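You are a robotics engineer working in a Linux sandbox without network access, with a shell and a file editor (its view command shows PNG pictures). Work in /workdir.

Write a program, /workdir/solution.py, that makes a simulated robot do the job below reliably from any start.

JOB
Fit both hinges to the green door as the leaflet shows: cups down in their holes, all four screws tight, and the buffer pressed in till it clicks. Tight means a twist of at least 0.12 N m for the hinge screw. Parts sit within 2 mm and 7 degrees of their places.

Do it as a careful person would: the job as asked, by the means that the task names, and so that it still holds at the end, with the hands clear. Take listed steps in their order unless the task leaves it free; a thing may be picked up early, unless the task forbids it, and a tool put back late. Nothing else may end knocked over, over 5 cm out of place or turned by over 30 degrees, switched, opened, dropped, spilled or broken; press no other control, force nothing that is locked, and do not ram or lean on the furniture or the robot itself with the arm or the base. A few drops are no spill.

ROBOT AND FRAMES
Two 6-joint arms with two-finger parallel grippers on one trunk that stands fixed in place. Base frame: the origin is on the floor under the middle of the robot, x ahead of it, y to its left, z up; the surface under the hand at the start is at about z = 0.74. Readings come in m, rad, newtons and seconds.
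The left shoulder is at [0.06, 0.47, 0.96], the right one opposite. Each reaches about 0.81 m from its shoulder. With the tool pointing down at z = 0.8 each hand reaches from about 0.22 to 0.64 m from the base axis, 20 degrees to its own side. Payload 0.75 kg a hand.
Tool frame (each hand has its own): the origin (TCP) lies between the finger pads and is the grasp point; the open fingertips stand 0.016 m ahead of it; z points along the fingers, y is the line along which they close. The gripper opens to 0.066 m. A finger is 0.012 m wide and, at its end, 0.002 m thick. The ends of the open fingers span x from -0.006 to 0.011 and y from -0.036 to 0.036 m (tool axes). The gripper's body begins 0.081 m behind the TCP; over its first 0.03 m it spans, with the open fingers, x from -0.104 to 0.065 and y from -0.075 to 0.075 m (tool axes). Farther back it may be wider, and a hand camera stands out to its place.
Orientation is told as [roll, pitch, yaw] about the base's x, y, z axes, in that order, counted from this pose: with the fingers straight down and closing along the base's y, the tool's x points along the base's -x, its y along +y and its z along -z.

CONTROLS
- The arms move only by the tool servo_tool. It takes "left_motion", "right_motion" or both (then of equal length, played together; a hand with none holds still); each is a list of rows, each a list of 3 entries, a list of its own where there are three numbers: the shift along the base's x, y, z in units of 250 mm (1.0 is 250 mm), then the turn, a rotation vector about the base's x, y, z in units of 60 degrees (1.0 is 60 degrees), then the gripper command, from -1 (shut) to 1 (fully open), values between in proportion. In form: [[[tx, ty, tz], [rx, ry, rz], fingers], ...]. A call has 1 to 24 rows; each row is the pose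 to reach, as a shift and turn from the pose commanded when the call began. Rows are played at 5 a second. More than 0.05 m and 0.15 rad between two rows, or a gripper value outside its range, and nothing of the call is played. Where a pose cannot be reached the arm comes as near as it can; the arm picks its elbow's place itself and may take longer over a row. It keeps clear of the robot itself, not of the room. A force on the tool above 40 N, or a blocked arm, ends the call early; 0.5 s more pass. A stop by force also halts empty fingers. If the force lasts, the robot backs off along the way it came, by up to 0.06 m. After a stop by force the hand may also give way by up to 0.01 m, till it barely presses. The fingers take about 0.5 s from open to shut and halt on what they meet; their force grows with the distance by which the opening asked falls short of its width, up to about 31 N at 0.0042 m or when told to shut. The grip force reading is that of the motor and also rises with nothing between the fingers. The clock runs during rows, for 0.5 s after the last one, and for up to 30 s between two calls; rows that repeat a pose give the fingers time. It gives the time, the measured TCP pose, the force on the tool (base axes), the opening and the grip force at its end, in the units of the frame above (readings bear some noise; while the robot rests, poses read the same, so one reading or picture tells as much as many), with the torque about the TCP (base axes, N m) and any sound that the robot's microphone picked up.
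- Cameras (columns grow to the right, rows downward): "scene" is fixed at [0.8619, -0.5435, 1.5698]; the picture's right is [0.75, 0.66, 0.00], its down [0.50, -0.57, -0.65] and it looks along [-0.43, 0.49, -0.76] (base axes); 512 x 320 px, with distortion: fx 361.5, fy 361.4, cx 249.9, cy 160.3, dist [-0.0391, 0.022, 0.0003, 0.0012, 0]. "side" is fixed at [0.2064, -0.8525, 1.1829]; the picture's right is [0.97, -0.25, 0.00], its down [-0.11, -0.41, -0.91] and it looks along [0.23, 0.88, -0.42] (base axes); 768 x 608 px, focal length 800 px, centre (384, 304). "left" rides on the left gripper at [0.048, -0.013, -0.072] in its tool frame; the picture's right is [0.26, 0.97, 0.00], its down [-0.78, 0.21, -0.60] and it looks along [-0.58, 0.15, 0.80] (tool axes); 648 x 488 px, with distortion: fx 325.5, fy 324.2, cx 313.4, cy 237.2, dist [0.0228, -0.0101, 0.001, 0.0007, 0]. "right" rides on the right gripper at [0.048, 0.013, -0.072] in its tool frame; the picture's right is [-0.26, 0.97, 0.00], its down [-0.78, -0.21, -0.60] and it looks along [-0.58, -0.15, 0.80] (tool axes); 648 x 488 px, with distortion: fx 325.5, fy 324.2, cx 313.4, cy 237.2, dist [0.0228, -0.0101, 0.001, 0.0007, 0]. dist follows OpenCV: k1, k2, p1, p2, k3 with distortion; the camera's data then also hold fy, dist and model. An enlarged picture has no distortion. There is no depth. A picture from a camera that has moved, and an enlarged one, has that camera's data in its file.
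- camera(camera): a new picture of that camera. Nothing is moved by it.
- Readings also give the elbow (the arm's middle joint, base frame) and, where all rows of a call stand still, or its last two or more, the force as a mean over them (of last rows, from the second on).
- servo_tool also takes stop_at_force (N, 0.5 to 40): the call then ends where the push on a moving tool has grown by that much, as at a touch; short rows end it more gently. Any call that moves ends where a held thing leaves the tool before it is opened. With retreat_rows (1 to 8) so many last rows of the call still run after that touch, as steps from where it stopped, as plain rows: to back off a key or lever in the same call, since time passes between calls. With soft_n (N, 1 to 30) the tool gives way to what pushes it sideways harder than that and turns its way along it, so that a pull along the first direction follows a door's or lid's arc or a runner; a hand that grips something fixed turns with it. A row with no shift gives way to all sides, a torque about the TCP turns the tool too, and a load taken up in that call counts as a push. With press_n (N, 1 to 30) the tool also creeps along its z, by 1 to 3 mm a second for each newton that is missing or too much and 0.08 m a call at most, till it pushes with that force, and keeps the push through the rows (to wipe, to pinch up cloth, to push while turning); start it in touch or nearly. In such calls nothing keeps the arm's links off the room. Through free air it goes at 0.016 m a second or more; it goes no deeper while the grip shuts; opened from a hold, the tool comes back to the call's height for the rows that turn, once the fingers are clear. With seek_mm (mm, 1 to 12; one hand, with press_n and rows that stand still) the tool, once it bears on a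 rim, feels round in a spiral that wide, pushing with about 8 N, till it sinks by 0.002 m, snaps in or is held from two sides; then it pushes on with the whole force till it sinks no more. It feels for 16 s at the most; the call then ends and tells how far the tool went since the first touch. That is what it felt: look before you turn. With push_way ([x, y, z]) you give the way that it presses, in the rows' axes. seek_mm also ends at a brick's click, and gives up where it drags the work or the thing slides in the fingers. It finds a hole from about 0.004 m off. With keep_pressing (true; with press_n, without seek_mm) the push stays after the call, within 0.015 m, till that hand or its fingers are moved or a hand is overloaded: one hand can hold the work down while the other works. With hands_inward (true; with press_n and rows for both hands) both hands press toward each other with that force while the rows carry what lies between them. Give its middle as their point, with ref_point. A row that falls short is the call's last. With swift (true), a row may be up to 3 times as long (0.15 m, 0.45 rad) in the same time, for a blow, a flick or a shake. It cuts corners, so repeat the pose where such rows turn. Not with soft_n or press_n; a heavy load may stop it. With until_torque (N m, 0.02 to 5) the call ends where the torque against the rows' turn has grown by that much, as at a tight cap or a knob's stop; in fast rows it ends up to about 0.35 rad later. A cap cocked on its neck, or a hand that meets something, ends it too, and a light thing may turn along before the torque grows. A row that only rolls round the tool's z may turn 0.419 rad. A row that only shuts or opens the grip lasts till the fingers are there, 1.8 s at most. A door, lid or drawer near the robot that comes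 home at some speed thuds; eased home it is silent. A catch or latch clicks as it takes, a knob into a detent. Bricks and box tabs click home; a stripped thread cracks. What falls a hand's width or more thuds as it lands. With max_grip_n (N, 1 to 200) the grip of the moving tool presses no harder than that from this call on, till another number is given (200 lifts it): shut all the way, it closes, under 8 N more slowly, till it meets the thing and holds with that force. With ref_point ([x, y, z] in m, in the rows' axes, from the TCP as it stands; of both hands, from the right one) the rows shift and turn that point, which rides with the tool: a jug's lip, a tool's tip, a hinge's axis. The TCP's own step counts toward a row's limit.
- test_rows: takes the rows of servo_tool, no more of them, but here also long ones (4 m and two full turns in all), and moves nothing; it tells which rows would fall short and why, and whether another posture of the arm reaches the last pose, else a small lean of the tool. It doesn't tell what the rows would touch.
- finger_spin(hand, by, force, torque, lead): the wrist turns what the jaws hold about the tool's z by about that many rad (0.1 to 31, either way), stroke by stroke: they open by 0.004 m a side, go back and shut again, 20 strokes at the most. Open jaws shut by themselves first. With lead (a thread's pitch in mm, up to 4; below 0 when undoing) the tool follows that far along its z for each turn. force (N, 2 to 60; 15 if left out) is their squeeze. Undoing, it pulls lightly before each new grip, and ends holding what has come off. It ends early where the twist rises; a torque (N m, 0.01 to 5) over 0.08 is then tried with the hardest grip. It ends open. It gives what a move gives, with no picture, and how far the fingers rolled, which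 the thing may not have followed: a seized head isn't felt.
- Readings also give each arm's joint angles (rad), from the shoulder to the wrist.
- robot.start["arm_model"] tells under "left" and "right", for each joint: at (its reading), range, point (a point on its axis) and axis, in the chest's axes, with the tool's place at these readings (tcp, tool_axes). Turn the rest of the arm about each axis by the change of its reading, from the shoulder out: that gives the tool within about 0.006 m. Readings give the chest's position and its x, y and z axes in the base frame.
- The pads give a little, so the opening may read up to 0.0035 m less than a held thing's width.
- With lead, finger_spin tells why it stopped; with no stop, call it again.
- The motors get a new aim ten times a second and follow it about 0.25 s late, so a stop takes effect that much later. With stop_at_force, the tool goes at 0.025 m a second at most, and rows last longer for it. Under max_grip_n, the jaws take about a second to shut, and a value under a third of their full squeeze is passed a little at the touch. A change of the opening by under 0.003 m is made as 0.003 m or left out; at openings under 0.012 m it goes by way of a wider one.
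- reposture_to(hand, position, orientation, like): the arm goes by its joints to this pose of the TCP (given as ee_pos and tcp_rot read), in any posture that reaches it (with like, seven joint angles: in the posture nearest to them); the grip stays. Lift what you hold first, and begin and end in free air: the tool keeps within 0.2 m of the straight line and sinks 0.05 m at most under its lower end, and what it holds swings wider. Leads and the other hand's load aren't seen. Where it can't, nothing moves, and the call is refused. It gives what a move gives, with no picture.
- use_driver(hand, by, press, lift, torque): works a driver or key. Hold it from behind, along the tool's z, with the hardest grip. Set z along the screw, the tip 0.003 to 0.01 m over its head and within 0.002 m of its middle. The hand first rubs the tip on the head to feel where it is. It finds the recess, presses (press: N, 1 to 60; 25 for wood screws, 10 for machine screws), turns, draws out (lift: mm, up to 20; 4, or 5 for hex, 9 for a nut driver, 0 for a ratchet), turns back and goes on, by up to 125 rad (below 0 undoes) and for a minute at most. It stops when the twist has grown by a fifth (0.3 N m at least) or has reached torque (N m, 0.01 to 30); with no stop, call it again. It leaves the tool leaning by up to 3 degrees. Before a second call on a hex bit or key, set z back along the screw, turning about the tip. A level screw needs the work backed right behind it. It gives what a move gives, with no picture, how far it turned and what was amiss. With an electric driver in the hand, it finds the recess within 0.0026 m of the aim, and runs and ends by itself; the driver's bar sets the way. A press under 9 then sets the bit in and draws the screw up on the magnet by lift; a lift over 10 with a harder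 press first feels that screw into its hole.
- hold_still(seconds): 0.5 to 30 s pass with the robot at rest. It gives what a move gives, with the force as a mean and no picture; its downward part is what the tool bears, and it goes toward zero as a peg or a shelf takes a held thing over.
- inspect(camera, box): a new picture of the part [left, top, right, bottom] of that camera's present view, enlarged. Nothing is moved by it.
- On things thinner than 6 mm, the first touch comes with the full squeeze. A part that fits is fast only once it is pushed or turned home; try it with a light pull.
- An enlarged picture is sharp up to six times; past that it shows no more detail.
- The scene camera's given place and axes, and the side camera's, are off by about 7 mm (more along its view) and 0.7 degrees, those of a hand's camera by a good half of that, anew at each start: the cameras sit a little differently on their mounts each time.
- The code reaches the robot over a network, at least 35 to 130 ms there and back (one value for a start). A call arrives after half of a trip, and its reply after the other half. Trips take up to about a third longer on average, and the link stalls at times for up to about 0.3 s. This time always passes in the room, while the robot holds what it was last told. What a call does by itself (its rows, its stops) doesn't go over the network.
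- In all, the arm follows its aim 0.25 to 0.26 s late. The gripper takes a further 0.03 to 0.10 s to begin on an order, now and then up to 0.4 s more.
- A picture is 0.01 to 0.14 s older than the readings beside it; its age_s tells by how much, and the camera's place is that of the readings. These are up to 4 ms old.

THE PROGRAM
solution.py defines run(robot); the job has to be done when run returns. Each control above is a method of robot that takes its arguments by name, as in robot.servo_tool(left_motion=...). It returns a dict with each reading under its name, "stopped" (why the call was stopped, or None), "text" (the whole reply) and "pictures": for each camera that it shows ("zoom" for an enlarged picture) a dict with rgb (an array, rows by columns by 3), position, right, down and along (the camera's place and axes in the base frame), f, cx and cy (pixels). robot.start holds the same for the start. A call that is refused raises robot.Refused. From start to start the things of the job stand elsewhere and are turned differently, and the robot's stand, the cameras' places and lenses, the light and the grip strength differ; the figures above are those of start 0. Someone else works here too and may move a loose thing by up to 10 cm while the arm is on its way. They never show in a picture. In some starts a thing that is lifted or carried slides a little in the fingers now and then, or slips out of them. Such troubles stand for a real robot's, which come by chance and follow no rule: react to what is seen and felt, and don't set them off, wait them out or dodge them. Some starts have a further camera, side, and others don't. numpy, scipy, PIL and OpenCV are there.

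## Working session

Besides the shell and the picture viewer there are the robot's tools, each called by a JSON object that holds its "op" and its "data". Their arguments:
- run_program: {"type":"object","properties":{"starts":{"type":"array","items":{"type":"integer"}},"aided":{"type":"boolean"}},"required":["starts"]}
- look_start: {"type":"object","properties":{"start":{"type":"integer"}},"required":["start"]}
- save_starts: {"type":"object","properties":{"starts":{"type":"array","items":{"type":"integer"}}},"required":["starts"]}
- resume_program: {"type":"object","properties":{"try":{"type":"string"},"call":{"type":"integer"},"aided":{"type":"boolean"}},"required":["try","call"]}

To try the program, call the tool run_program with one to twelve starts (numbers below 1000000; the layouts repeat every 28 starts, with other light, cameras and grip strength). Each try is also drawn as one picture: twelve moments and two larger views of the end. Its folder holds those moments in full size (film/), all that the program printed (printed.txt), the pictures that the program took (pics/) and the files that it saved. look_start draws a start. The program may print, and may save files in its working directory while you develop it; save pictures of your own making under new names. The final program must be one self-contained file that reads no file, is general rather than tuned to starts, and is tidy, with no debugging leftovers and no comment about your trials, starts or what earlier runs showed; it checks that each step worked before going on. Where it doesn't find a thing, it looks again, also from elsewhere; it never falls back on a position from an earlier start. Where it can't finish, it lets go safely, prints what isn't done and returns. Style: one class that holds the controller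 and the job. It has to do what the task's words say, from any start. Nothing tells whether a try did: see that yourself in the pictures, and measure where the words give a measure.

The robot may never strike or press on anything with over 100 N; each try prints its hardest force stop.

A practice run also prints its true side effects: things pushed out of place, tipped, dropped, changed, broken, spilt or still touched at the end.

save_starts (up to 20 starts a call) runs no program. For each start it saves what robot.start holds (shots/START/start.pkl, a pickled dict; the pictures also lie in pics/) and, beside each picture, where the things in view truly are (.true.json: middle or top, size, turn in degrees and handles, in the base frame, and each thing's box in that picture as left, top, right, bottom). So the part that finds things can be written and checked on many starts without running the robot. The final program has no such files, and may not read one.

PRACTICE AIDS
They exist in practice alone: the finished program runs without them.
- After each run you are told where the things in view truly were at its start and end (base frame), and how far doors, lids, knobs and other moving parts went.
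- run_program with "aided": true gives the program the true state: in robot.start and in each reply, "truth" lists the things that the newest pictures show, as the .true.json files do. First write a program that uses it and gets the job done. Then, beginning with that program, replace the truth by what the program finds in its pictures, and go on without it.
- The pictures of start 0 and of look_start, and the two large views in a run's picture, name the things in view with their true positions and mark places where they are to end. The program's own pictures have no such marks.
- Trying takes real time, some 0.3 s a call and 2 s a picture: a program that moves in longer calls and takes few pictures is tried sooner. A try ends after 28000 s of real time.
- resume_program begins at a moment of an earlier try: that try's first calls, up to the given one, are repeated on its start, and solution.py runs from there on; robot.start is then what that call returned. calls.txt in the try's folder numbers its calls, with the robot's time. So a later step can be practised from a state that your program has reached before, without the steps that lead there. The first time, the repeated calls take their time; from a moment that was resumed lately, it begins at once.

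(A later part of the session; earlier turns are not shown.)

```bash
cd /workdir; cat src/c_vision.py src/d_motion.py
```

```text
# ------------------------------------------------------------------------------------ vision

FINGER = (((-2.5, 10), (-0.7, 3), 17), ((-22, 24), (-0.7, 25), -35), ((-27, 29), (0, 30), -62))
CELL, CORNER = 0.005, np.array([0.15, -0.85])             # the plan of the table is a grid of such cells
PLAN = CORNER + CELL * np.dstack(np.meshgrid(np.arange(190), np.arange(340), indexing="ij"))


def project(picture, points):
    local = carry(inv(picture.pose), points)
    return local[..., :2] / np.maximum(local[..., 2:], 1e-3) * picture.f + picture.centre


def sight_lines(picture, pixels):
    flat = (np.asarray(pixels, float) - picture.centre) / picture.f
    return np.concatenate([flat, np.ones_like(flat[..., :1])], -1) @ picture.pose[:3, :3].T


def on_level(picture, pixels, level):
    lines, eye = sight_lines(picture, pixels), picture.pose[:3, 3]
    return eye + lines * (level - eye[2]) / np.minimum(lines[..., 2:], -1e-3)


def scale(picture, points):
    """Pixels per metre at points."""
    return picture.f / np.maximum(carry(inv(picture.pose), points)[..., 2], 0.02)


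def sample(image, pixels, nearest_pixel=False):
    pixels = np.clip(pixels, -9, 9999).astype(np.float32)
    flat = pixels.reshape(len(pixels), -1, 2)
    values = cv2.remap(image, flat[..., 0], flat[..., 1], cv2.INTER_NEAREST if nearest_pixel else cv2.INTER_LINEAR)
    return values.reshape(pixels.shape[:-1] + image.shape[2:])


def hidden(points, eye, solids):
    """Which points lie behind or within one of the convex solids, given by their planes."""
    result = np.zeros(len(points), bool)
    for planes in solids:
        height, rate = points @ planes[:, :3].T + planes[:, 3], (eye - points) @ planes[:, :3].T
        cross = -height / np.where(abs(rate) < 1e-12, 1e-12, rate)
        result |= np.where(rate < 0, cross, 0).max(1) < np.where(rate >= 0, cross, 1).min(1)
    return result


def cached(function):
    """Work a picture's derived image out once."""
    def wrapper(picture, *arguments):
        key = (function.__name__, *arguments)
        if key not in picture.cache:
            picture.cache[key] = function(picture, *arguments)
        return picture.cache[key]
    return wrapper


def finger_solids(tool, opening):
    finger = MM * np.array([[x, y, z] for xs, ys, z in FINGER for x in xs for y in ys]) + [0, opening / 2, 0]
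    return [ConvexHull(carry(tool, finger * [1, side, 1])).equations for side in (1, -1)]


@cached
def unhindered(picture):
    """Mask of the pixels that the fingers do not cover."""
    rows, columns = picture.rgb.shape[:2]
    grid = np.dstack(np.meshgrid(np.arange(2, columns, 4), np.arange(2, rows, 4)))
    eye = picture.pose[:3, 3]
    covered = hidden(eye + 0.3 * sight_lines(picture, grid).reshape(-1, 3), eye, picture.blinds)
    return cv2.resize((~covered).reshape(grid.shape[:2]).astype(np.float32), (columns, rows))


@cached
def tones(picture):
    """Green over red, green over blue and brightness, as logarithms."""
    r, g, b = np.moveaxis(np.log(cv2.GaussianBlur(picture.rgb.astype(np.float32), (0, 0), 1.0) + 12), 2, 0)
    return np.dstack([g - r, g - b, (r + g + b) / 3])


@cached
def coloured(picture, look):
    """How well each pixel has a large thing's colour, judged against the table's."""
    a, b, v = np.moveaxis(tones(picture) - picture.tint, 2, 0)
    return {"green": (a > 0.2) & (v > -0.3), "white": (a > 0.06) & (b < -0.1) & (v > -0.1),
            "orange": (a < -0.35) & (b > 0.3), "yellow": (a > -0.3) & (b > 0.55),
            "tan": (abs(a) < 0.08) * (abs(b - 0.06) < 0.12) * np.clip(v / 0.4, 0, 1)}[look].astype(np.float32)


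@cached
def salience(picture, look, size):
    """How much each pixel looks like a small thing on bare wood or on the door."""
    dots = scale(picture, on_level(picture, np.array(picture.rgb.shape[1::-1]) / 2, TABLE))
    covered = unhindered(picture) < 0.99
    tone = (tones(picture) - picture.tint)[tuple(distance_transform_edt(covered, return_indices=True)[1])]
    coarse = np.clip(tone * 100 + 128, 0, 255).astype(np.uint8)
    ground = (cv2.medianBlur(coarse, min(int(0.03 * dots) * 2 + 3, 201)) - 128.0) / 100
    (a, b, v), (da, db, dv) = np.moveaxis(ground, 2, 0), np.moveaxis(tone - ground, 2, 0)
    wood, door = (abs(a - 0.02) < 0.1) & (abs(b) < 0.13) & (v > -0.6), (a > 0.18) & (b > -0.18) & (v > -0.1)
    measure = {"brass": (wood | door) * (a + da > -0.25) * db / 0.3,
               "white": (wood | door) * (b + db < -0.1) * np.minimum(dv / 0.3, -db / 0.05),
               "any": wood * (da - db - 0.03) / 0.1 + door * (abs(dv) - 0.1) / 0.3}[look]
    return cv2.GaussianBlur((np.clip(measure, 0, 1) * ~covered).astype(np.float32), (0, 0), size * dots / 7)


@cached
def slopes(picture, look):
    """Gradients of the channels in which a thing of this look stands out."""
    mix = {"any": [[0, 0, 1], [2.2, 0, 0], [0, 1.5, 0]], "green": [[2, 0, 0.6]], "brass": [[0, 0.8, 0]],
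           "white": [[0, -1, 0.8]], "tan": [[0, 0, 1]]}[look]
    channels = np.dstack([tones(picture) @ np.float32(row) for row in mix])
    return [cv2.Sobel(channels, -1, *order).reshape(channels.shape) / 8 for order in ((1, 0), (0, 1))]


def contrast(look, dx, dy, nx, ny):
    """Strength of an edge with outward normal nx, ny; a thing is brighter than its surroundings in its look."""
    across, along = dx * nx + dy * ny, dy * nx - dx * ny
    strength = np.sqrt(np.maximum((across ** 2 - 3 * along ** 2).sum(-1), 0))
    return strength if look == "any" else strength * (across[..., 0] < 0)


def edges(picture, kind, pose, others=()):
    """Indices, pixels and outward normals of the edge points that the picture should show."""
    eye = picture.pose[:3, 3]
    toward = carry(inv(pose), eye) - kind.points
    first, second = (toward * kind.first).sum(1) > 0, (toward * kind.second).sum(1) > 0
    index = np.flatnonzero((first != second) | (first & kind.sharp))
    pixels = project(picture, carry(pose, kind.points[index]))
    index = index[((pixels > -20) & (pixels < np.add(picture.rgb.shape[1::-1], 20))).all(1)]
    lifted = carry(pose, kind.points[index] + 0.25 * MM * (kind.first[index] + kind.second[index]))
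    solids = [planes @ inv(at) for other, at in [(kind, pose), *others] for planes in other.planes]
    index = index[~hidden(lifted, eye, solids)]
    pixels, along, out = (project(picture, carry(pose, kind.points[index] + 0.1 * MM * way))
                          for way in (0, kind.along[index], kind.outward[index]))
    normals = (along - pixels)[:, ::-1] * [1, -1]
    length = norm(normals, axis=1)
    normals *= (np.sign((normals * (out - pixels)).sum(1)) / (length + 1e-12))[:, None]
    dots = scale(picture, carry(pose, kind.points[index]))
    keep = np.flatnonzero(length > 0.03 * MM * dots)
    cell = kind.spacing * (np.median(dots) if len(dots) else 1)
    keep = keep[np.unique(np.round(np.c_[pixels[keep] / cell, normals[keep]]) @ [1e6, 1e2, 3, 1], return_index=True)[1]]
    return index[keep], pixels[keep], normals[keep]


def track(picture, kind, pose, doubt, windows=(3, 2, 1, 0.6), about=None, others=()):
    """Pull a pose onto the picture's edges, which are sought within ever narrower windows (mm).

    doubt holds the prior spread of turn and shift in the frame about.  Returns the pose, the
    share of edge points that fit, their number and the information matrix of the fit.
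    """
    about = shift(carry(pose, kind.middle)) if about is None else about
    inner, x, prior = inv(about) @ pose, np.zeros(6), np.diag(np.asarray(doubt, float) ** -2)
    for window in windows:
        index, pixels, normals = edges(picture, kind, about @ twist(x) @ inner, others)
        if len(index) < 12 or sample(unhindered(picture), pixels).sum() < 12:
            return Record(pose=pose, score=0, count=0, information=0 * prior)
        shown = sample(unhindered(picture), pixels) > 0.99
        dots = np.median(scale(picture, carry(pose, kind.points[index])))
        reach = max(window * MM * dots, 2)
        steps = np.arange(-np.ceil(reach) - 1, np.ceil(reach) + 2)
        probes = pixels[:, None] + steps[:, None] * normals[:, None]
        strength = contrast(kind.look, *(sample(d, probes) for d in slopes(picture, kind.look)),
                            normals[:, :1, None], normals[:, 1:, None])
        middle = strength[:, 1:-1]
        peaks = ((middle >= strength[:, :-2]) & (middle > strength[:, 2:]) & (middle > 0.016)
                 & (sample(unhindered(picture), probes[:, 1:-1]) > 0.99))
        merit = peaks * middle ** 0.5 * np.exp(-0.7 * (steps[1:-1] / reach) ** 2)
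        found = np.flatnonzero(shown & peaks.any(1))
        best = merit[found].argmax(1)
        a, b, c = (strength[found, best + k] for k in range(3))
        targets = pixels[found] + normals[found] * (steps[best + 1] + 0.5 * (a - c) / (a - 2 * b + c))[:, None]

        def misses(x):
            points = carry(about @ twist(x) @ inner, kind.points[index[found]])
            return ((project(picture, points) - targets) * normals[found]).sum(1)

        for tightness in (0.8, 0.5, 0.35):
            miss = misses(x)
            jac = np.array([(misses(x + 1e-6 * d) - miss) / 1e-6 for d in np.eye(6)]).T
            weights = (1 + (miss / (reach * tightness)) ** 2) ** -2 / (2.0 + (0.7 * MM * dots) ** 2)
            information = jac.T @ (jac * weights[:, None])
            x = x - np.linalg.solve(information + prior, jac.T @ (weights * miss) + prior @ x)
    fitting, weights = found[abs(misses(x)) < max(0.3 * MM * dots, 0.9)], kind.weights[index]
    return Record(pose=about @ twist(x) @ inner, count=len(fitting), information=information,
                  score=weights[fitting].sum() / max(weights[shown].sum(), (not kind.flat) * 0.35 * weights.sum(), 20))


def sweep(picture, kind, poses, reach, keep=4):
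    """Slide each pose on its level to where its edges fit best, and return the best few."""
    dots = scale(picture, carry(poses[0], kind.middle))
    factor = min(1, 130 / kind.size / dots, 1 / (0.3 * MM * dots))
    small = Record(rgb=cv2.resize(picture.rgb, None, fx=factor, fy=factor, interpolation=cv2.INTER_AREA),
                   f=picture.f * factor, centre=(picture.centre + 0.5) * factor - 0.5, pose=picture.pose, cache={})
    rows, columns = small.rgb.shape[:2]
    shown, pad, maps = cv2.resize(unhindered(picture), (columns, rows)) > 0.99, int(reach * dots * factor) + 1, []
    for angle in circle(16):
        edge = contrast(kind.look, *slopes(small, kind.look), np.cos(angle), np.sin(angle)) * shown
        edge = cv2.dilate(np.minimum(edge / 0.06, 1).astype(np.float32), np.ones((3, 3)))
        maps.append(np.pad(edge - 0.7 * cv2.blur(edge, (15, 15)), pad))
    results = []
    for pose in poses:
        _, pixels, normals = edges(small, kind, pose)
        votes = np.zeros((2 * pad + 1, 2 * pad + 1), np.float32)
        for i in np.linspace(0, len(pixels) - 1, min(150, len(pixels))).astype(int):
            x, y = np.round(pixels[i]).astype(int)
            if 0 <= x < columns and 0 <= y < rows:
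                angle = round(np.arctan2(normals[i, 1], normals[i, 0]) * 8 / np.pi) % 16
                votes += maps[angle][y:y + 2 * pad + 1, x:x + 2 * pad + 1]
        _, best, _, at = cv2.minMaxLoc(votes)
        middle = carry(pose, kind.middle)
        moved = on_level(small, project(small, middle) + at - pad, middle[2])
        results.append((best / min(150, len(pixels) + 1), shift(moved - middle) @ pose))
    return [pose for _, pose in sorted(results, key=lambda result: -result[0])[:keep]]


def stamp(pictures, look, inside, outside, headings, allowed=True):
    """Score and pose on the table of a large thing whose inside points have its colour and outside points not."""
    layers = {}
    for height in set(np.round(np.r_[inside[:, 2], outside[:, 2]], 2)):
        pixels = [project(p, np.dstack([PLAN, np.full(PLAN.shape[:2], TABLE + height)])) for p in pictures]
        seen = [sample(unhindered(p), at) for p, at in zip(pictures, pixels)]
        votes = sum(s * (2 * sample(coloured(p, look), at) - 1) for p, at, s in zip(pictures, pixels, seen))
        layers[height] = np.pad(votes / (sum(seen) + 0.3), 60)
    best, (rows, columns) = (-np.inf, None), PLAN.shape[:2]
    for angle in headings:
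        total = np.zeros((rows, columns), np.float32)
        for points, weight in ((inside, 0.6 / len(inside)), (outside, -0.4 / len(outside))):
            for x, y, z in carry(rz(angle), points):
                i, j = round(x / CELL) + 60, round(y / CELL) + 60
                total += weight * layers[np.round(z, 2)][i:i + rows, j:j + columns]
        _, score, _, (j, i) = cv2.minMaxLoc(cv2.blur(total, (2, 2)) * allowed)
        if score > best[0]:
            best = score, shift(PLAN[i, j] - CELL / 2, TABLE) @ rz(angle)
    return best


def face(low, high, step=0.02):
    """Points on a rectangle between two corners, which may rise with x, and points just round it."""
    def grid(margin):
        xs, ys = (np.linspace(a - margin, b + margin, int((b - a) / step) + 2) for a, b in zip(low[:2], high[:2]))
        return np.array([[[x, y, np.interp(x, (low[0], high[0]), (low[2], high[2]))] for y in ys] for x in xs])
    rim = grid(0.012)
    return grid(-0.006).reshape(-1, 3), np.vstack([rim[0], rim[-1], rim[:, 0], rim[:, -1]])


def column(low, high):
    """Points on an upright line between two heights, and points round it."""
    inside = np.outer(np.arange(low, high, 0.02), UP)
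    return inside, np.vstack([inside + carry(rz(angle), [0.05, 0, 0]) for angle in circle(6)])
# ----------------------------------------------------------------------------------- the job

class Fitter:
    """Drives the two arms and does the job.  A step that fails raises RuntimeError."""

    def __init__(self, robot):
        self.robot, self.readings = robot, dict(robot.start)
        self.rng = np.random.default_rng(0)
        self.door = self.driver = self.block = self.unseen = None
        self.things, self.drawn = [], np.zeros(3)
        self.surveyed = self.clicked = False
        self.arms = [Record(name=name, side=side, bias=np.zeros(6), mount=np.eye(4), trim=np.zeros(6),
                            opening=OPEN, held=None, grip=None, parked=False, jolted=False, views=[], tint=None,
                            lens=robot.start["pictures"][name]) for name, side in SIDES.items()]
        for arm in self.arms:
            arm.command = forward(arm.side, self.motor_aim(arm, self.joints(arm)))

    # ---- readings

    def call(self, control, **arguments):
        try:
            reply = getattr(self.robot, control)(**arguments)
        except self.robot.Refused as refusal:
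            raise RuntimeError(f"{control} was refused: {refusal}") from refusal
        self.readings.update(reply)
        self.clicked = self.clicked or "heard: click" in reply["text"]
        return reply

    def read_pose(self, arm):
        pose = shift(self.readings[arm.name + "_ee_pos"])
        pose[:3, :3] = Rotation.from_euler("xyz", self.readings[arm.name + "_tcp_rot"]).as_matrix()
        return pose @ DOWN

    def joints(self, arm):
        """True joint angles; the pose reading refines the coarser angle readings."""
        joints = np.delete(self.readings[arm.name + "_joint angles"], 2)
        weights = np.repeat([1e4, 2e3], 3)
        jac = jacobian(arm.side, joints) * weights[:, None]
        error = offset(forward(arm.side, joints), self.read_pose(arm)) * weights
        return joints + np.linalg.solve(jac.T @ jac + np.eye(6) / 0.002 ** 2, jac.T @ error) + arm.bias

    def tool(self, arm):
        return forward(arm.side, self.joints(arm))

    def width(self, arm):
        return self.readings[arm.name + "_width"]

    # ---- moving

    def weight(self, arm, joints):
        return gravity(arm.side, joints, arm.held.kind.mass if arm.held else 0)

    def motor_aim(self, arm, joints):
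        """What to ask of the soft joints so that they come to rest at these true angles."""
        return joints - arm.bias - GIVE * self.weight(arm, joints) + arm.trim

    def play(self, arm, aims, **options):
        """Send motor aims, one a row, with rows put in where a step would be too long."""
        last, poses = nearest(arm.side, arm.command, self.joints(arm) - arm.bias), []
        for aim in aims:
            step = offset(forward(arm.side, last), forward(arm.side, aim))
            count = int(max(norm(step[:3]) / 0.04, norm(step[3:]) / 0.12)) + 1
            poses.extend(forward(arm.side, np.linspace(last, aim, count + 1)[1:]))
            last = aim
        for first in range(0, len(poses), 24):
            steps = [offset(arm.command, pose) for pose in poses[first:first + 24]]
            self.servo(arm, steps, poses[first:first + 24][-1], **options)

    def servo(self, arm, steps, command, **options):
        fingers = 2 * arm.opening / OPEN - 1
        rows = [[(s[:3] / 0.25).tolist(), (s[3:] / (60 * DEG)).tolist(), fingers] for s in steps]
        stopped = self.call("servo_tool", **{arm.name + "_motion": rows}, **options)["stopped"]
        arm.command = self.read_pose(arm) if stopped else command
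        arm.jolted = arm.jolted or bool(stopped)
        if arm.held and (self.width(arm) < 0.4 * arm.grip.width or "left the tool" in (stopped or "")):
            thing, arm.held = arm.held, None
            pose = self.tool(arm) @ arm.grip.hold
            thing.pose, thing.lost = shift(0, 0, -self.gap(thing.kind, pose)) @ pose, True
            raise RuntimeError(f"the {thing.kind.name} left the fingers")
        if stopped:
            raise RuntimeError(f"the {arm.name} arm was stopped: {stopped}")

    def fingers(self, arm, opening, rows=4):
        if opening != arm.opening:
            arm.opening = opening
            self.servo(arm, np.zeros((rows, 6)), arm.command)

    def follow(self, arm, path):
        arm.parked = False
        self.play(arm, [self.motor_aim(arm, joints) for joints in [*path, path[-1]]])

    def line(self, arm, goal, step=0.015):
        """Move the tool in a straight line."""
        path, start = [self.joints(arm)], self.tool(arm)
        way = offset(start, goal)
        count = int(max(norm(way[:3]) / step, norm(way[3:]) / 0.06)) + 1
        for part in np.arange(1, count + 1) / count:
            pose = shift(start[:3, 3] + way[:3] * part) @ turn(way[3:] * part) @ shift(-start[:3, 3]) @ start
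            path.append(nearest(arm.side, pose, path[-1]))
        if abs(np.diff(path, axis=0)).max() > 0.5 or path[-1][2] < ELBOW_SET + 0.1:
            raise RuntimeError(f"a straight move is out of the {arm.name} arm's reach")
        self.follow(arm, path[1:])

    def obstacles(self, *but):
        things = [thing for thing in [self.door, self.unseen, *self.things] if thing
                  and not any(thing is other for other in (*but, *(arm.held for arm in self.arms)))]
        return [(thing.pose @ pose, half) for thing in things for pose, half in thing.kind.boxes]

    def balls(self, arm):
        if not arm.held:
            return hand_balls(arm.opening)
        load = carry(arm.grip.hold, arm.held.kind.hull)
        return np.vstack([hand_balls(arm.grip.width), np.c_[load, np.zeros(len(load))]])

    def travel(self, arm, goal, opening=OPEN):
        """Go to a posture by a free path, with the other arm out of the way; empty fingers end so far open."""
        for other in self.arms:
            if other is not arm and goal is not PARKED:
                self.park(other)
        if not arm.held and opening < arm.opening:
            self.fingers(arm, opening)
        balls, boxes = self.balls(arm), self.obstacles()
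        corners = route(self.joints(arm), goal, lambda joints: clearance(arm.side, joints, balls, boxes), self.rng)
        if corners is None:
            raise RuntimeError(f"the {arm.name} arm finds no free way")
        arm.trim = np.zeros(6)
        self.follow(arm, np.vstack([between(a, b, 0.09) for a, b in zip(corners, corners[1:])]))
        if arm.jolted and not arm.held or abs(self.joints(arm) - goal).max() > 0.15:
            self.reposture(arm, goal)
        if not arm.held:
            self.fingers(arm, opening)

    def reposture(self, arm, goal):
        aim = self.motor_aim(arm, goal)
        pose = forward(arm.side, aim)
        stopped = self.call("reposture_to", hand=arm.name, position=pose[:3, 3].tolist(),
                            orientation=Rotation.from_matrix((pose @ DOWN)[:3, :3]).as_euler("xyz").tolist(),
                            like=np.insert(aim, 2, 0).tolist())["stopped"]
        arm.command, arm.jolted = self.read_pose(arm) if stopped else pose, bool(stopped)
        if abs(self.joints(arm) - goal).max() > 0.15:
            raise RuntimeError(f"the {arm.name} arm does not reach its posture")

    def park(self, arm):
        if not arm.parked:
            self.travel(arm, PARKED)
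            arm.parked = True

    def dab(self, arm, goal, point, way=-UP, deep=0.0, gain=0.6):
        """Draw back a little and come at a pose afresh, then aim deeper if told to.

        Every joint arrives from the same side each time, so that its friction repeats, and
        the arm's trim learns from the miss.  Returns by how much the tool's point missed.
        """
        joints = nearest(arm.side, goal, self.joints(arm))
        weights = np.repeat([1, 0.05], 3)
        jac = jacobian(arm.side, joints, point) * weights[:, None]
        cure = np.linalg.solve(jac.T @ jac + 0.012 ** 2 * np.eye(6), jac.T) * weights
        ahead = cure[:, :3] @ way
        friction = MM * (np.array([5, 2, 2.5, 3, 3, 4]) + [0, 1.6, 1.6, 0, 0, 0] * abs(self.weight(arm, joints)))
        sense = np.where(ahead > -0.15, 1, -1)
        aim = self.motor_aim(arm, joints) + sense * friction
        clear = aim - (0.006 if deep else 0.004) * ahead - 2 * sense * friction * (abs(ahead) > 0.15)
        back = aim - (0.006 if deep else 0.004) * ahead - sense * (2 * friction + 0.003)
        depths = np.r_[-0.004, -0.002, np.linspace(0, deep, 1 + int(np.ceil(deep / 0.003)))]
        self.play(arm, ([clear, clear] if deep else []) + [back, back] + [aim + ahead * depth for depth in depths])
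        error = offset(self.tool(arm), goal, point)
        miss = -error[:3]
        if deep:
            error[:3] -= way * (error[:3] @ way)
        arm.trim = arm.trim + gain * cure @ error
        return miss

    def settle(self, arm, goal, point, way=-UP, tries=3):
        """Learn the arm's trim for a pose in free air."""
        for gain in (1, 0.7, 0.5, 0.4)[:tries]:
            if norm(self.dab(arm, goal, point, way, gain=gain)) < 0.8 * MM:
                break

    def arrive(self, arm, goal, point, way, deep, tolerance=1.2 * MM):
        """Dab at a pose until the point lands close to it."""
        for tried in range(6):
            miss = self.dab(arm, goal, point, way, deep)
            if norm(miss - (deep > 0) * way * (miss @ way)) < tolerance * (1 + tried / 5):
                break
        return miss

    def push(self, arm, goal, point, force, rows=3):
        """Hold a pose while the joints' give presses the point down with about this force."""
        joints = nearest(arm.side, goal, self.joints(arm))
        aim = self.motor_aim(arm, joints) - GIVE * jacobian(arm.side, joints, point)[2] * force
        last = nearest(arm.side, arm.command, joints - arm.bias)
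        self.play(arm, [*between(last, aim, 0.015)] + [aim] * rows)

    def bear_down(self, arm, goal, point, force, rows=3):
        """Push straight down in line with a pose, from the height that the point has; returns how far it sank."""
        before = carry(self.tool(arm), point)[2]
        self.push(arm, shift(0, 0, before - carry(goal, point)[2]) @ goal, point, force, rows)
        return before - carry(self.tool(arm), point)[2]

    def rise(self, arm, height):
        self.line(arm, shift(0, 0, height) @ self.tool(arm))

    def postures(self, arm, tools, balls, boxes, room=(0.003, 0.014)):
        """Best posture and its cost for each run of tool poses (last axis but two) in a stack."""
        joints, cost = inverse(arm.side, tools)
        cost = cost.mean(-1) / 2 + cost[..., 0] / 2
        cost[abs(joints - joints[..., :1, :]).max((-1, -2)) > 0.7] = np.inf
        usable = np.isfinite(cost)
        if usable.any() and boxes:
            space = np.hstack([clearance(arm.side, part, balls, boxes).min(-1)
                               for part in np.array_split(joints[usable], usable.sum() // 500 + 1)])
            cost[usable] += shortfall(space, room[1], room[0])
        cost += 0.06 * abs(joints[..., 0, :] - self.joints(arm)).sum(-1) + 0.08 * abs(joints[..., 0, 3])
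        return np.where((cost[0] <= cost[1])[..., None, None], *joints), cost.min(0)
```

```bash
cd /workdir; cat src/e_look.py
```

```text
    # ---- looking

    def picture(self, arm, point=None, size=None):
        """A picture from a hand's camera, enlarged to a field of some size round a point."""
        rows, columns = arm.lens["rgb"].shape[:2]
        width, middle = columns, np.array([columns, rows]) / 2
        if point is not None:
            x, y, z = carry(inv(self.tool(arm) @ arm.mount @ CAMERA[arm.name]), point)
            if z < 0.02:
                raise RuntimeError("the place to be seen is not before the camera")
            middle = np.array([x, y]) / z * arm.lens["f"] + [arm.lens["cx"], arm.lens["cy"]]
            width = np.clip(arm.lens["f"] * size / z * columns / rows, columns / 6, columns)
        span = np.array([width, width * rows / columns])
        corner = np.clip(middle - span / 2, 0, [columns, rows] - span)
        data = self.call("inspect", camera=arm.name, box=np.r_[corner, corner + span].astype(int).tolist())
        data = data["pictures"]["zoom"]
        told = shift(data["position"])
        u, _, v = np.linalg.svd(np.array([data["right"], data["down"], data["along"]]).T)
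        told[:3, :3] = u @ v
        picture = Record(rgb=np.asarray(data["rgb"]), f=data["f"], centre=np.array([data["cx"], data["cy"]]),
                         read=nearest(arm.side, told @ inv(CAMERA[arm.name]), self.joints(arm) - arm.bias),
                         opening=self.width(arm) + (0.002 if arm.held else 0), tint=arm.tint, cache={})
        return self.place_picture(arm, picture)

    def place_picture(self, arm, picture):
        picture.tool = forward(arm.side, picture.read + arm.bias)
        picture.pose = picture.tool @ arm.mount @ CAMERA[arm.name]
        picture.blinds = finger_solids(picture.tool, picture.opening)
        return picture

    def viewpoint(self, arm, point, distance, tilts, azimuths=circle(12), roll=None, chance=0.0, but=None):
        """Cost and posture of the best view of a point between the open fingertips; the first tilt is the best."""
        looks = np.array([shift(point) @ rz(a) @ ry(-t * DEG) @ DOWN for a in azimuths for t in tilts])
        extra = np.tile(abs(np.subtract(tilts, tilts[0])) / 30, len(azimuths)) + chance * self.rng.random(len(looks))
        lines = spread(looks, np.outer(np.arange(0.012, distance, 0.012), -UP))
        for box in self.obstacles(but, self.unseen):
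            extra += 2 * (box_distance(lines, *box).min(1) < 0.002)
        sight = inv(arm.mount @ CAMERA[arm.name] @ rx(7 * DEG) @ shift(0, 0, distance))
        tools = looks[:, None] @ np.array([rz(angle) @ sight for angle in circle(16)])
        joints, cost = self.postures(arm, tools[:, :, None], hand_balls(OPEN), self.obstacles(), (0.015, 0.04))
        cost += extra[:, None] + (0 if roll is None else 0.5 * abs(joints[:, :, 0, 5] - roll))
        best = np.unravel_index(cost.argmin(), cost.shape)
        return cost[best], joints[best][0]

    def look_from_above(self, point, tilts=(10, 0, 25, 40, 55), **options):
        """Bring the best placed camera over a point; returns its arm."""
        views = [(*self.viewpoint(arm, point, distance, tilts, **options), arm, extra)
                 for arm in self.arms if not arm.held for distance, extra in ((0.22, 0), (0.3, 0.4), (0.42, 1))]
        cost, joints, arm, _ = min(views, key=lambda view: view[0] + view[3] + 0.5 * view[2].parked)
        if not np.isfinite(cost):
            raise RuntimeError("a place cannot be seen from anywhere")
        self.travel(arm, joints)
        return arm

    def add_view(self, arm, point, distance, tilts, azimuths, roll):
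        cost, joints = self.viewpoint(arm, point, distance, tilts, np.multiply(azimuths, DEG * arm.side), roll)
        if np.isfinite(cost):
            self.travel(arm, joints)
            arm.views.append(self.picture(arm))

    def calibrate(self, passes):
        """Fit the joints' bias, the cameras' mounts and the door's pose to all views of the door."""
        spread_of = np.r_[0.02, 0.008, 0.012, 0.05, 0.03, 0.04, [0.005] * 3, [0.004] * 3]
        slop = np.diag(np.repeat([0.002, 0.0005], 3) ** 2)
        for windows in passes:
            sights = []
            for k, arm in enumerate(self.arms):
                for view in arm.views:
                    fit = track(view, DOOR, self.door.pose, np.repeat([0.04, 0.012], 3), windows, view.pose)
                    if fit.count > 60 and fit.score > 0.35:
                        values, vectors = np.linalg.eigh(fit.information @ inv(np.eye(6) + slop @ fit.information))
                        sights.append((k, view.read, inv(fit.pose) @ view.pose,
                                       (vectors * np.sqrt(np.maximum(values, 0))).T))
            if any(sum(sight[0] == k for sight in sights) < 2 for k in (0, 1)):
                raise RuntimeError("the door's edges are not seen well enough")

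            def door(x):
                return shift(x[24:26], TABLE + BOARD) @ rz(x[26])

            def misses(x):
                rows = []
                for k, read, camera, weights in sights:
                    arm, own = self.arms[k], x[12 * k:12 * k + 12]
                    eye = forward(arm.side, read + own[:6]) @ twist(own[6:]) @ CAMERA[arm.name]
                    miss = weights @ untwist(inv(eye) @ door(x) @ camera)
                    size = miss @ miss / 9 + 1e-9
                    rows.append(miss * np.sqrt(np.log1p(size) / size))
                return np.concatenate(rows + [x[:12] / spread_of, x[12:24] / spread_of])

            guess = np.hstack([np.r_[arm.bias, untwist(arm.mount)] for arm in self.arms]
                              + [self.door.pose[:2, 3], heading(self.door.pose)])
            x = least_squares(misses, guess, x_scale=0.01, ftol=1e-4).x
            self.door.pose = door(x)
            for arm, own in zip(self.arms, (x[:12], x[12:24])):
                arm.bias, arm.mount = own[:6], twist(own[6:])
                for view in arm.views:
                    self.place_picture(arm, view)

    def first_sight(self):
        """From the views taken so far: the table's colour, the door, and a first calibration."""
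        for arm in self.arms:
            bare = np.array([[x, y * arm.side, TABLE] for x in np.arange(0.4, 0.7, 0.01)
                             for y in np.arange(0.3, 0.55, 0.01)])
            arm.tint = np.median(np.vstack([
                sample(tones(view), project(view, bare))[sample(unhindered(view), project(view, bare)) > 0.99]
                for view in arm.views]), 0)
            for view in arm.views:
                view.tint = arm.tint
        score, pose = stamp([view for arm in self.arms for view in arm.views], "green",
                            *face((-0.13, -0.1985, BOARD), (0.13, 0.1985, BOARD)), circle(72)[:36] - np.pi / 2)
        if score < 0.3:
            raise RuntimeError("the door is not in sight")
        self.door = new(DOOR, pose @ shift(0, 0, BOARD))
        self.calibrate([(50, 35, 20, 10, 5, 3), (16, 8, 4, 2), (5, 3, 1.5)])

    def level(self, points, margin=0.0):
        """Height of the surface under points (x, y), with the door and the blocks taken wider by a margin."""
        height = np.full(np.shape(points)[:-1], TABLE)
        for thing in [self.door, *self.things]:
            if thing.kind.flat:
                local = (points - thing.pose[:2, 3]) @ thing.pose[:2, :2]
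                height[(abs(local) < thing.kind.corners.max(0)[:2] + margin).all(-1)] = TABLE + BOARD
                for well in thing.kind.wells:
                    height[norm(local - well[:2], axis=-1) < CUP_RADIUS - margin] -= CUP_DEPTH
        return height

    def gap(self, kind, pose):
        """How far a pose floats over the surface, or below zero, how far it is sunk into it."""
        points = carry(pose, kind.points)
        least, most = ((points[:, 2] - self.level(points[:, :2], margin)).min() for margin in (0.003, -0.003))
        return np.clip(0, least, most)

    def ground(self, picture, kind, pose):
        """The pose slid along its line of sight until it touches the surface."""
        middle = carry(pose, kind.middle)
        return shift(on_level(picture, project(picture, middle), middle[2] - self.gap(kind, pose)) - middle) @ pose

    def suspects(self, kind, pictures, but=None):
        """Places that look like a thing of this kind and hold nothing known, with their merits."""
        points = np.dstack([PLAN, self.level(PLAN) + kind.size / 7])
        pixels = [project(picture, points) for picture in pictures]
        seen = [sample(unhindered(picture), at) for picture, at in zip(pictures, pixels)]
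        merit = sum(weight * sample(salience(picture, kind.look, kind.size), at)
                    for picture, at, weight in zip(pictures, pixels, seen)) / (sum(seen) + 0.3)
        around = np.ones((int(kind.size / CELL / 3) * 2 + 5,) * 2)
        peaks = (merit > 0.05) & (merit == cv2.dilate(merit, around))
        x, y, _ = np.moveaxis(carry(inv(self.door.pose), points), 2, 0)
        peaks &= (x > -0.21) & (x < 0.45) & (abs(y) < 0.59)
        points, merit = points[peaks], merit[peaks]
        for thing in self.things:
            if thing is not but and not thing.kind.flat:
                for pose, half in thing.kind.boxes:
                    merit *= box_distance(points, thing.pose @ pose, half) > 0.008
        return [(merit[i], points[i]) for i in np.argsort(-merit) if merit[i] > 0]

    def follow_edges(self, picture, thing, pose, doubt, windows, about=None):
        """Track a thing in a picture, with regard to what may stand before it."""
        others = [(other.kind, other.pose) for other in self.things if other is not thing and other.kind.size > 0.05
                  and norm(other.pose[:2, 3] - pose[:2, 3]) < 0.3]
        return track(picture, thing.kind, pose, doubt, windows, about, others)

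    def best_fit(self, picture, thing, poses, loose=1.0):
        """The best fit to a picture from some first guesses, as a score and a pose.

        A usual way of resting is preferred, and a pose that floats or sinks counts for less.
        """
        kind = thing.kind
        windows = np.array([3, 2, 1.3, 0.8, 0.6]) * kind.reach

        def fits(poses, tilt, height):
            doubt = np.r_[tilt, tilt, 0.15, 0.005, 0.005, height] * loose
            return [self.follow_edges(picture, thing, pose, doubt, windows) for pose in poses]

        def merit(fit):
            return fit.score - min(25 * max(abs(self.gap(kind, fit.pose)) - 0.002, 0), 0.3)

        def rested(poses):
            return [self.ground(picture, kind, pose) for pose in (at_rest(kind, pose) for pose in poses) if pose is not None]

        free = sorted(fits(poses, 0.05, 0.003), key=merit)[-3:]
        seated = fits(rested(poses + [fit.pose for fit in free]), 0.003, 0.0007)
        for _ in range(3 * (kind is HINGE and loose > 1)):
            best = max(free, key=merit).pose
            pivot = shift(best[:3, 3])
            free += fits([self.ground(picture, kind, pivot @ rz(a) @ ry(0.13) @ rz(-a) @ inv(pivot) @ best)
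                          for a in circle(6)], 0.05, 0.002)
        return max([(merit(fit), fit.pose) for fit in seated] + [(merit(fit) - 0.08, fit.pose) for fit in free],
                   key=lambda result: result[0])

    def refine(self, picture, thing):
        """Correct a thing's pose from a picture; returns whether it is about where it was thought to be."""
        kind, pivot = thing.kind, shift(carry(thing.pose, thing.kind.middle))
        thing.score, pose = self.best_fit(picture, thing, [thing.pose])
        if thing.score < kind.least + 0.15:
            poses = [pivot @ rz(angle * DEG) @ inv(pivot) @ thing.pose for angle in both_ways(0, 8, 16)[1:]]
            thing.score, pose = max((thing.score, pose), self.best_fit(picture, thing, sweep(picture, kind, poses, 0.01, 3)),
                                    key=lambda fit: fit[0])
        if thing.score > kind.least:
            thing.pose = pose
        return thing.score > kind.least

    def examine(self, arm, thing, point, picture=None):
        """Look closely round a point for a thing, resting in a usual way or leaning on something."""
        kind, (score, pose) = thing.kind, (0, None)
        reach = 0.012 + kind.size / 4
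        picture = picture or self.picture(arm, point, kind.size + 2 * reach)
        known = [carry(other.pose, kind.middle) for other in self.things if other.kind is kind and other is not thing]
        for group in (kind.rests, kind.leanings, kind.rests):
            poses = [resting(kind, rz(angle) @ attitude, *point[:2], self.level(point[:2], -kind.size / 9))
                     for attitude in group for angle in circle(36)]
            poses = [pose for pose in (sweep(picture, kind, poses, reach, 12) if poses and score < 0.6 else ())
                     if all(norm(carry(pose, kind.middle) - middle) > kind.size / 3 for middle in known)]
            if poses:
                score, pose = max((score, pose), self.best_fit(picture, thing, poses, 2.0), key=lambda fit: fit[0])
            if score > 0.3:
                point = carry(pose, kind.middle)
        thing.score = score
        if score > kind.least:
            thing.pose = pose
        return score > kind.least

    def confirm(self, thing):
        """Take a second look, from another side, at a thing that fitted only fairly."""
        middle = carry(thing.pose, thing.kind.middle)
        thing.lost = thing.score < 0.55 and not self.examine(
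            self.look_from_above(middle, (25, 10, 40), chance=1.0, but=thing), thing, middle)
        return not thing.lost

    def find(self, kind, count):
        """Find so many things of a kind, looking closely at the likeliest places in the views so far."""
        refuted = []
        for attempt in range(12 + 2 * count):
            if sum(thing.kind is kind for thing in self.things) == count:
                return
            suspects = [(merit * (0.3 if self.on_door(point) else 1), point) for merit, point in
                        self.suspects(kind, [view for arm in self.arms for view in arm.views])
                        if all(norm(point - other) > 0.02 for other in refuted)]
            if not suspects or attempt > count + 3 and attempt % 2:
                place = carry(self.door.pose, self.rng.uniform([-0.15, -0.5, -BOARD], [0.25, 0.5, -BOARD]))
                arm = self.look_from_above(place, chance=1.0)
                arm.views.append(self.picture(arm))
                continue
            point, thing = max(suspects, key=lambda suspect: suspect[0])[1], new(kind, None)
            if self.examine(self.look_from_above(point), thing, point) and self.confirm(thing):
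                self.things.append(thing)
            else:
                refuted.append(point)
        raise RuntimeError(f"a {kind.name} is not found")

    def on_door(self, point):
        return (abs(carry(inv(self.door.pose), point)) < DOOR.corners.max(0) + [0, 0, 1])[:3].all()

    def find_furniture(self):
        """Add the leaflet, the blocks and the driver to the known things."""
        views = [view for arm in self.arms for view in arm.views]
        behind = PLAN[..., 0] > self.door.pose[0, 3] + 0.13
        for kind, points, headings, allowed in (
                (LEAFLET, face((0, -0.204, 0), (0.148, 0.204, 0.267), 0.03), np.arange(-30, 31, 5) * DEG, behind),
                (HINGE_BLOCK, face((-0.1, -0.055, BOARD), (0.1, 0.055, BOARD)), circle(48)[:24], True),
                (SCREW_BLOCK, face((-0.07, -0.045, BOARD), (0.07, 0.045, BOARD)), circle(48)[:24], True)):
            score, pose = stamp(views, kind.look, *points, headings, allowed)
            if score > 0.2:
                self.things.append(new(kind, pose))
        (score, at), (_, beside) = (stamp(views, look, *column(low, low + 0.09), [0])
                                    for look, low in (("orange", 0.13), ("yellow", 0.11)))
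        if score < 0.2:
            raise RuntimeError("the electric driver is not in sight")
        dx, dy = at[:2, 3] - beside[:2, 3]
        pose = at @ shift(0, 0, 0.006) @ rz(np.arctan2(-dx, dy))
        self.block, self.driver = new(TOOL_BLOCK, pose), new(DRIVER, pose)
        self.things += [self.block, self.driver]

    def align_furniture(self):
        """Fit the leaflet and the flat blocks to their edges in all views."""
        for thing in self.things:
            if thing.kind.flat or thing.kind is LEAFLET:
                for window, doubt in ((16, 0.004), (6, 0.0015)):
                    for view in (view for arm in self.arms for view in arm.views):
                        fit = track(view, thing.kind, thing.pose, [1e-5, 1e-5, 4 * doubt, doubt, doubt, 1e-5], [window, window / 2])
                        if fit.count > 25 and fit.score > 0.4:
                            thing.pose = fit.pose

    def find_driver(self):
        """See the driver closely as it stands in its block."""
        for attempt in range(4):
            middle = carry(self.driver.pose, DRIVER.middle)
            arm = self.look_from_above(middle, (45, 55, 35, 25), chance=attempt, but=self.driver)
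            picture = self.picture(arm, middle, 0.22 + 0.08 * attempt)
            poses = sweep(picture, DRIVER, rolled(self.driver.pose, range(-40, 41, 8)), 0.045 + 0.03 * attempt)
            fit = max((track(picture, DRIVER, pose, [0.02, 0.02, 0.15, 0.01, 0.01, 0.002], (5, 3, 2, 1),
                             others=[(TOOL_BLOCK, pose)]) for pose in poses), key=lambda fit: fit.score)
            self.driver.score = fit.score
            if fit.score > DRIVER.least:
                self.driver.pose, self.driver.lost = fit.pose, False
                self.block.pose = shift(fit.pose[:2, 3], TABLE + 0.006) @ rz(heading(fit.pose))
                return
        raise RuntimeError("the electric driver is not seen well enough")

    def survey(self):
        """Look the table over, calibrate both arms on the door, and find all the parts."""
        self.unseen, self.things = unseen(0.26), []
        for arm in self.arms:
            arm.views, arm.bias, arm.mount = [], np.zeros(6), np.eye(4)
            self.park(arm)
        for arm in self.arms:
            for x, y, azimuth, tilt, roll in SURVEY:
                self.add_view(arm, [x, y * arm.side, TABLE], 0.42, [tilt], [azimuth], roll)
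        self.first_sight()
        self.find_furniture()
        self.unseen = unseen(0.09)
        for arm in self.arms[::-1]:
            for x, y, tilt, roll in CLOSER:
                self.add_view(arm, carry(self.door.pose, [x, y * arm.side, 0]), 0.3, [tilt, tilt - 10, tilt + 10], range(-90, 1, 15), roll)
        self.calibrate([(16, 8, 4, 2), (5, 3, 1.5)])
        self.align_furniture()
        self.find(HINGE, 2)
        self.unseen = None
        self.find_driver()
        self.find(SCREW, 4)
        self.find(BUFFER, 1)
        self.surveyed = self.driver.fast = True

    def find_again(self, thing):
        """Search ever wider round the place where a thing was last known to be."""
        thing.lost = True
        if thing is self.driver and thing.pose[2, 2] > 0.9 and thing.pose[2, 3] < TABLE + 0.012:
            return self.find_driver()
        last, refuted = carry(thing.pose, thing.kind.middle), []
        last[2] = self.level(last[:2]) + thing.kind.size / 7
        for attempt in range(8):
            place = last + np.r_[self.rng.normal(0, 0.03 * attempt, 2), 0]
            arm = self.look_from_above(place, chance=attempt / 2, but=thing)
            if attempt == 0 and self.examine(arm, thing, place) and self.confirm(thing):
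                return
            suspects = [(merit - norm(point - last), point) for merit, point in self.suspects(thing.kind, [self.picture(arm)], thing)
                        if sum(norm(point - other) < 0.02 for other in refuted) < 2]
            for _, point in sorted(suspects, key=lambda suspect: -suspect[0])[:3]:
                if self.examine(arm, thing, point) and self.confirm(thing):
                    return
                refuted.append(point)
        raise RuntimeError(f"a {thing.kind.name} is not found again")

    def move_door(self, pose):
        """Take note of the door's pose, and carry along what is on it."""
        riding = [thing for thing in self.things if not thing.kind.flat and self.on_door(carry(thing.pose, thing.kind.middle))]
        for thing in riding:
            thing.pose = pose @ inv(self.door.pose) @ thing.pose
        self.door.pose = pose

    def fit_door(self, picture, point, loose=1.0):
        """Correct the door's pose near a point, by its own edges and those of the hinges in it."""
        hinges = [thing.seat for thing in self.things if thing.kind is HINGE and thing.seat is not None]
        whole = shape("door", "any", DOOR.parts + [carry(seat, part) for seat in hinges for part in HINGE.parts],
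                      DOOR.marks + [(carry(seat, line), up) for seat in hinges for line, up in HINGE.marks],
                      0.001, flat=True)
        others = [(arm.held.kind, self.tool(arm) @ arm.grip.hold) for arm in self.arms if arm.held]
        others += [(thing.kind, thing.pose) for thing in self.things if thing.kind is SCREW and thing.seat is not None]
        start = shift(0, 0, TABLE + BOARD - self.door.pose[2, 3]) @ self.door.pose
        fit = track(picture, whole, start, np.r_[1e-4, 1e-4, 0.012 * loose, 0.004 * loose, 0.004 * loose, 0.0008],
                    np.array([5, 3.5, 2, 1.2, 0.7]) * [loose, loose, loose ** 0.5, 1, 1], shift(point), others)
        self.door.score = fit.score if fit.count > 50 else 0
        if self.door.score > 0.4:
            self.move_door(shift(fit.pose[:3, 3]) @ rz(heading(fit.pose)))
        return self.door.score > 0.4

    def find_door(self):
        """Find the door afresh from above."""
        for attempt in range(3):
            pictures = []
            for arm in self.arms:
                cost, joints = self.viewpoint(arm, self.door.pose[:3, 3], 0.42, (15, 30, 45), chance=attempt)
                if np.isfinite(cost) and not arm.held:
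                    self.travel(arm, joints)
                    pictures.append(self.picture(arm))
            score, pose = stamp(pictures, "green", *face((-0.13, -0.1985, BOARD), (0.13, 0.1985, BOARD)),
                                heading(self.door.pose) + np.arange(-45, 46, 3) * DEG)
            if score > 0.25:
                self.move_door(pose @ shift(0, 0, BOARD))
                if all([self.fit_door(picture, self.door.pose[:3, 3], 3.0) for picture in pictures]):
                    self.door.lost = False
                    return
        raise RuntimeError("the door is not found again")
```

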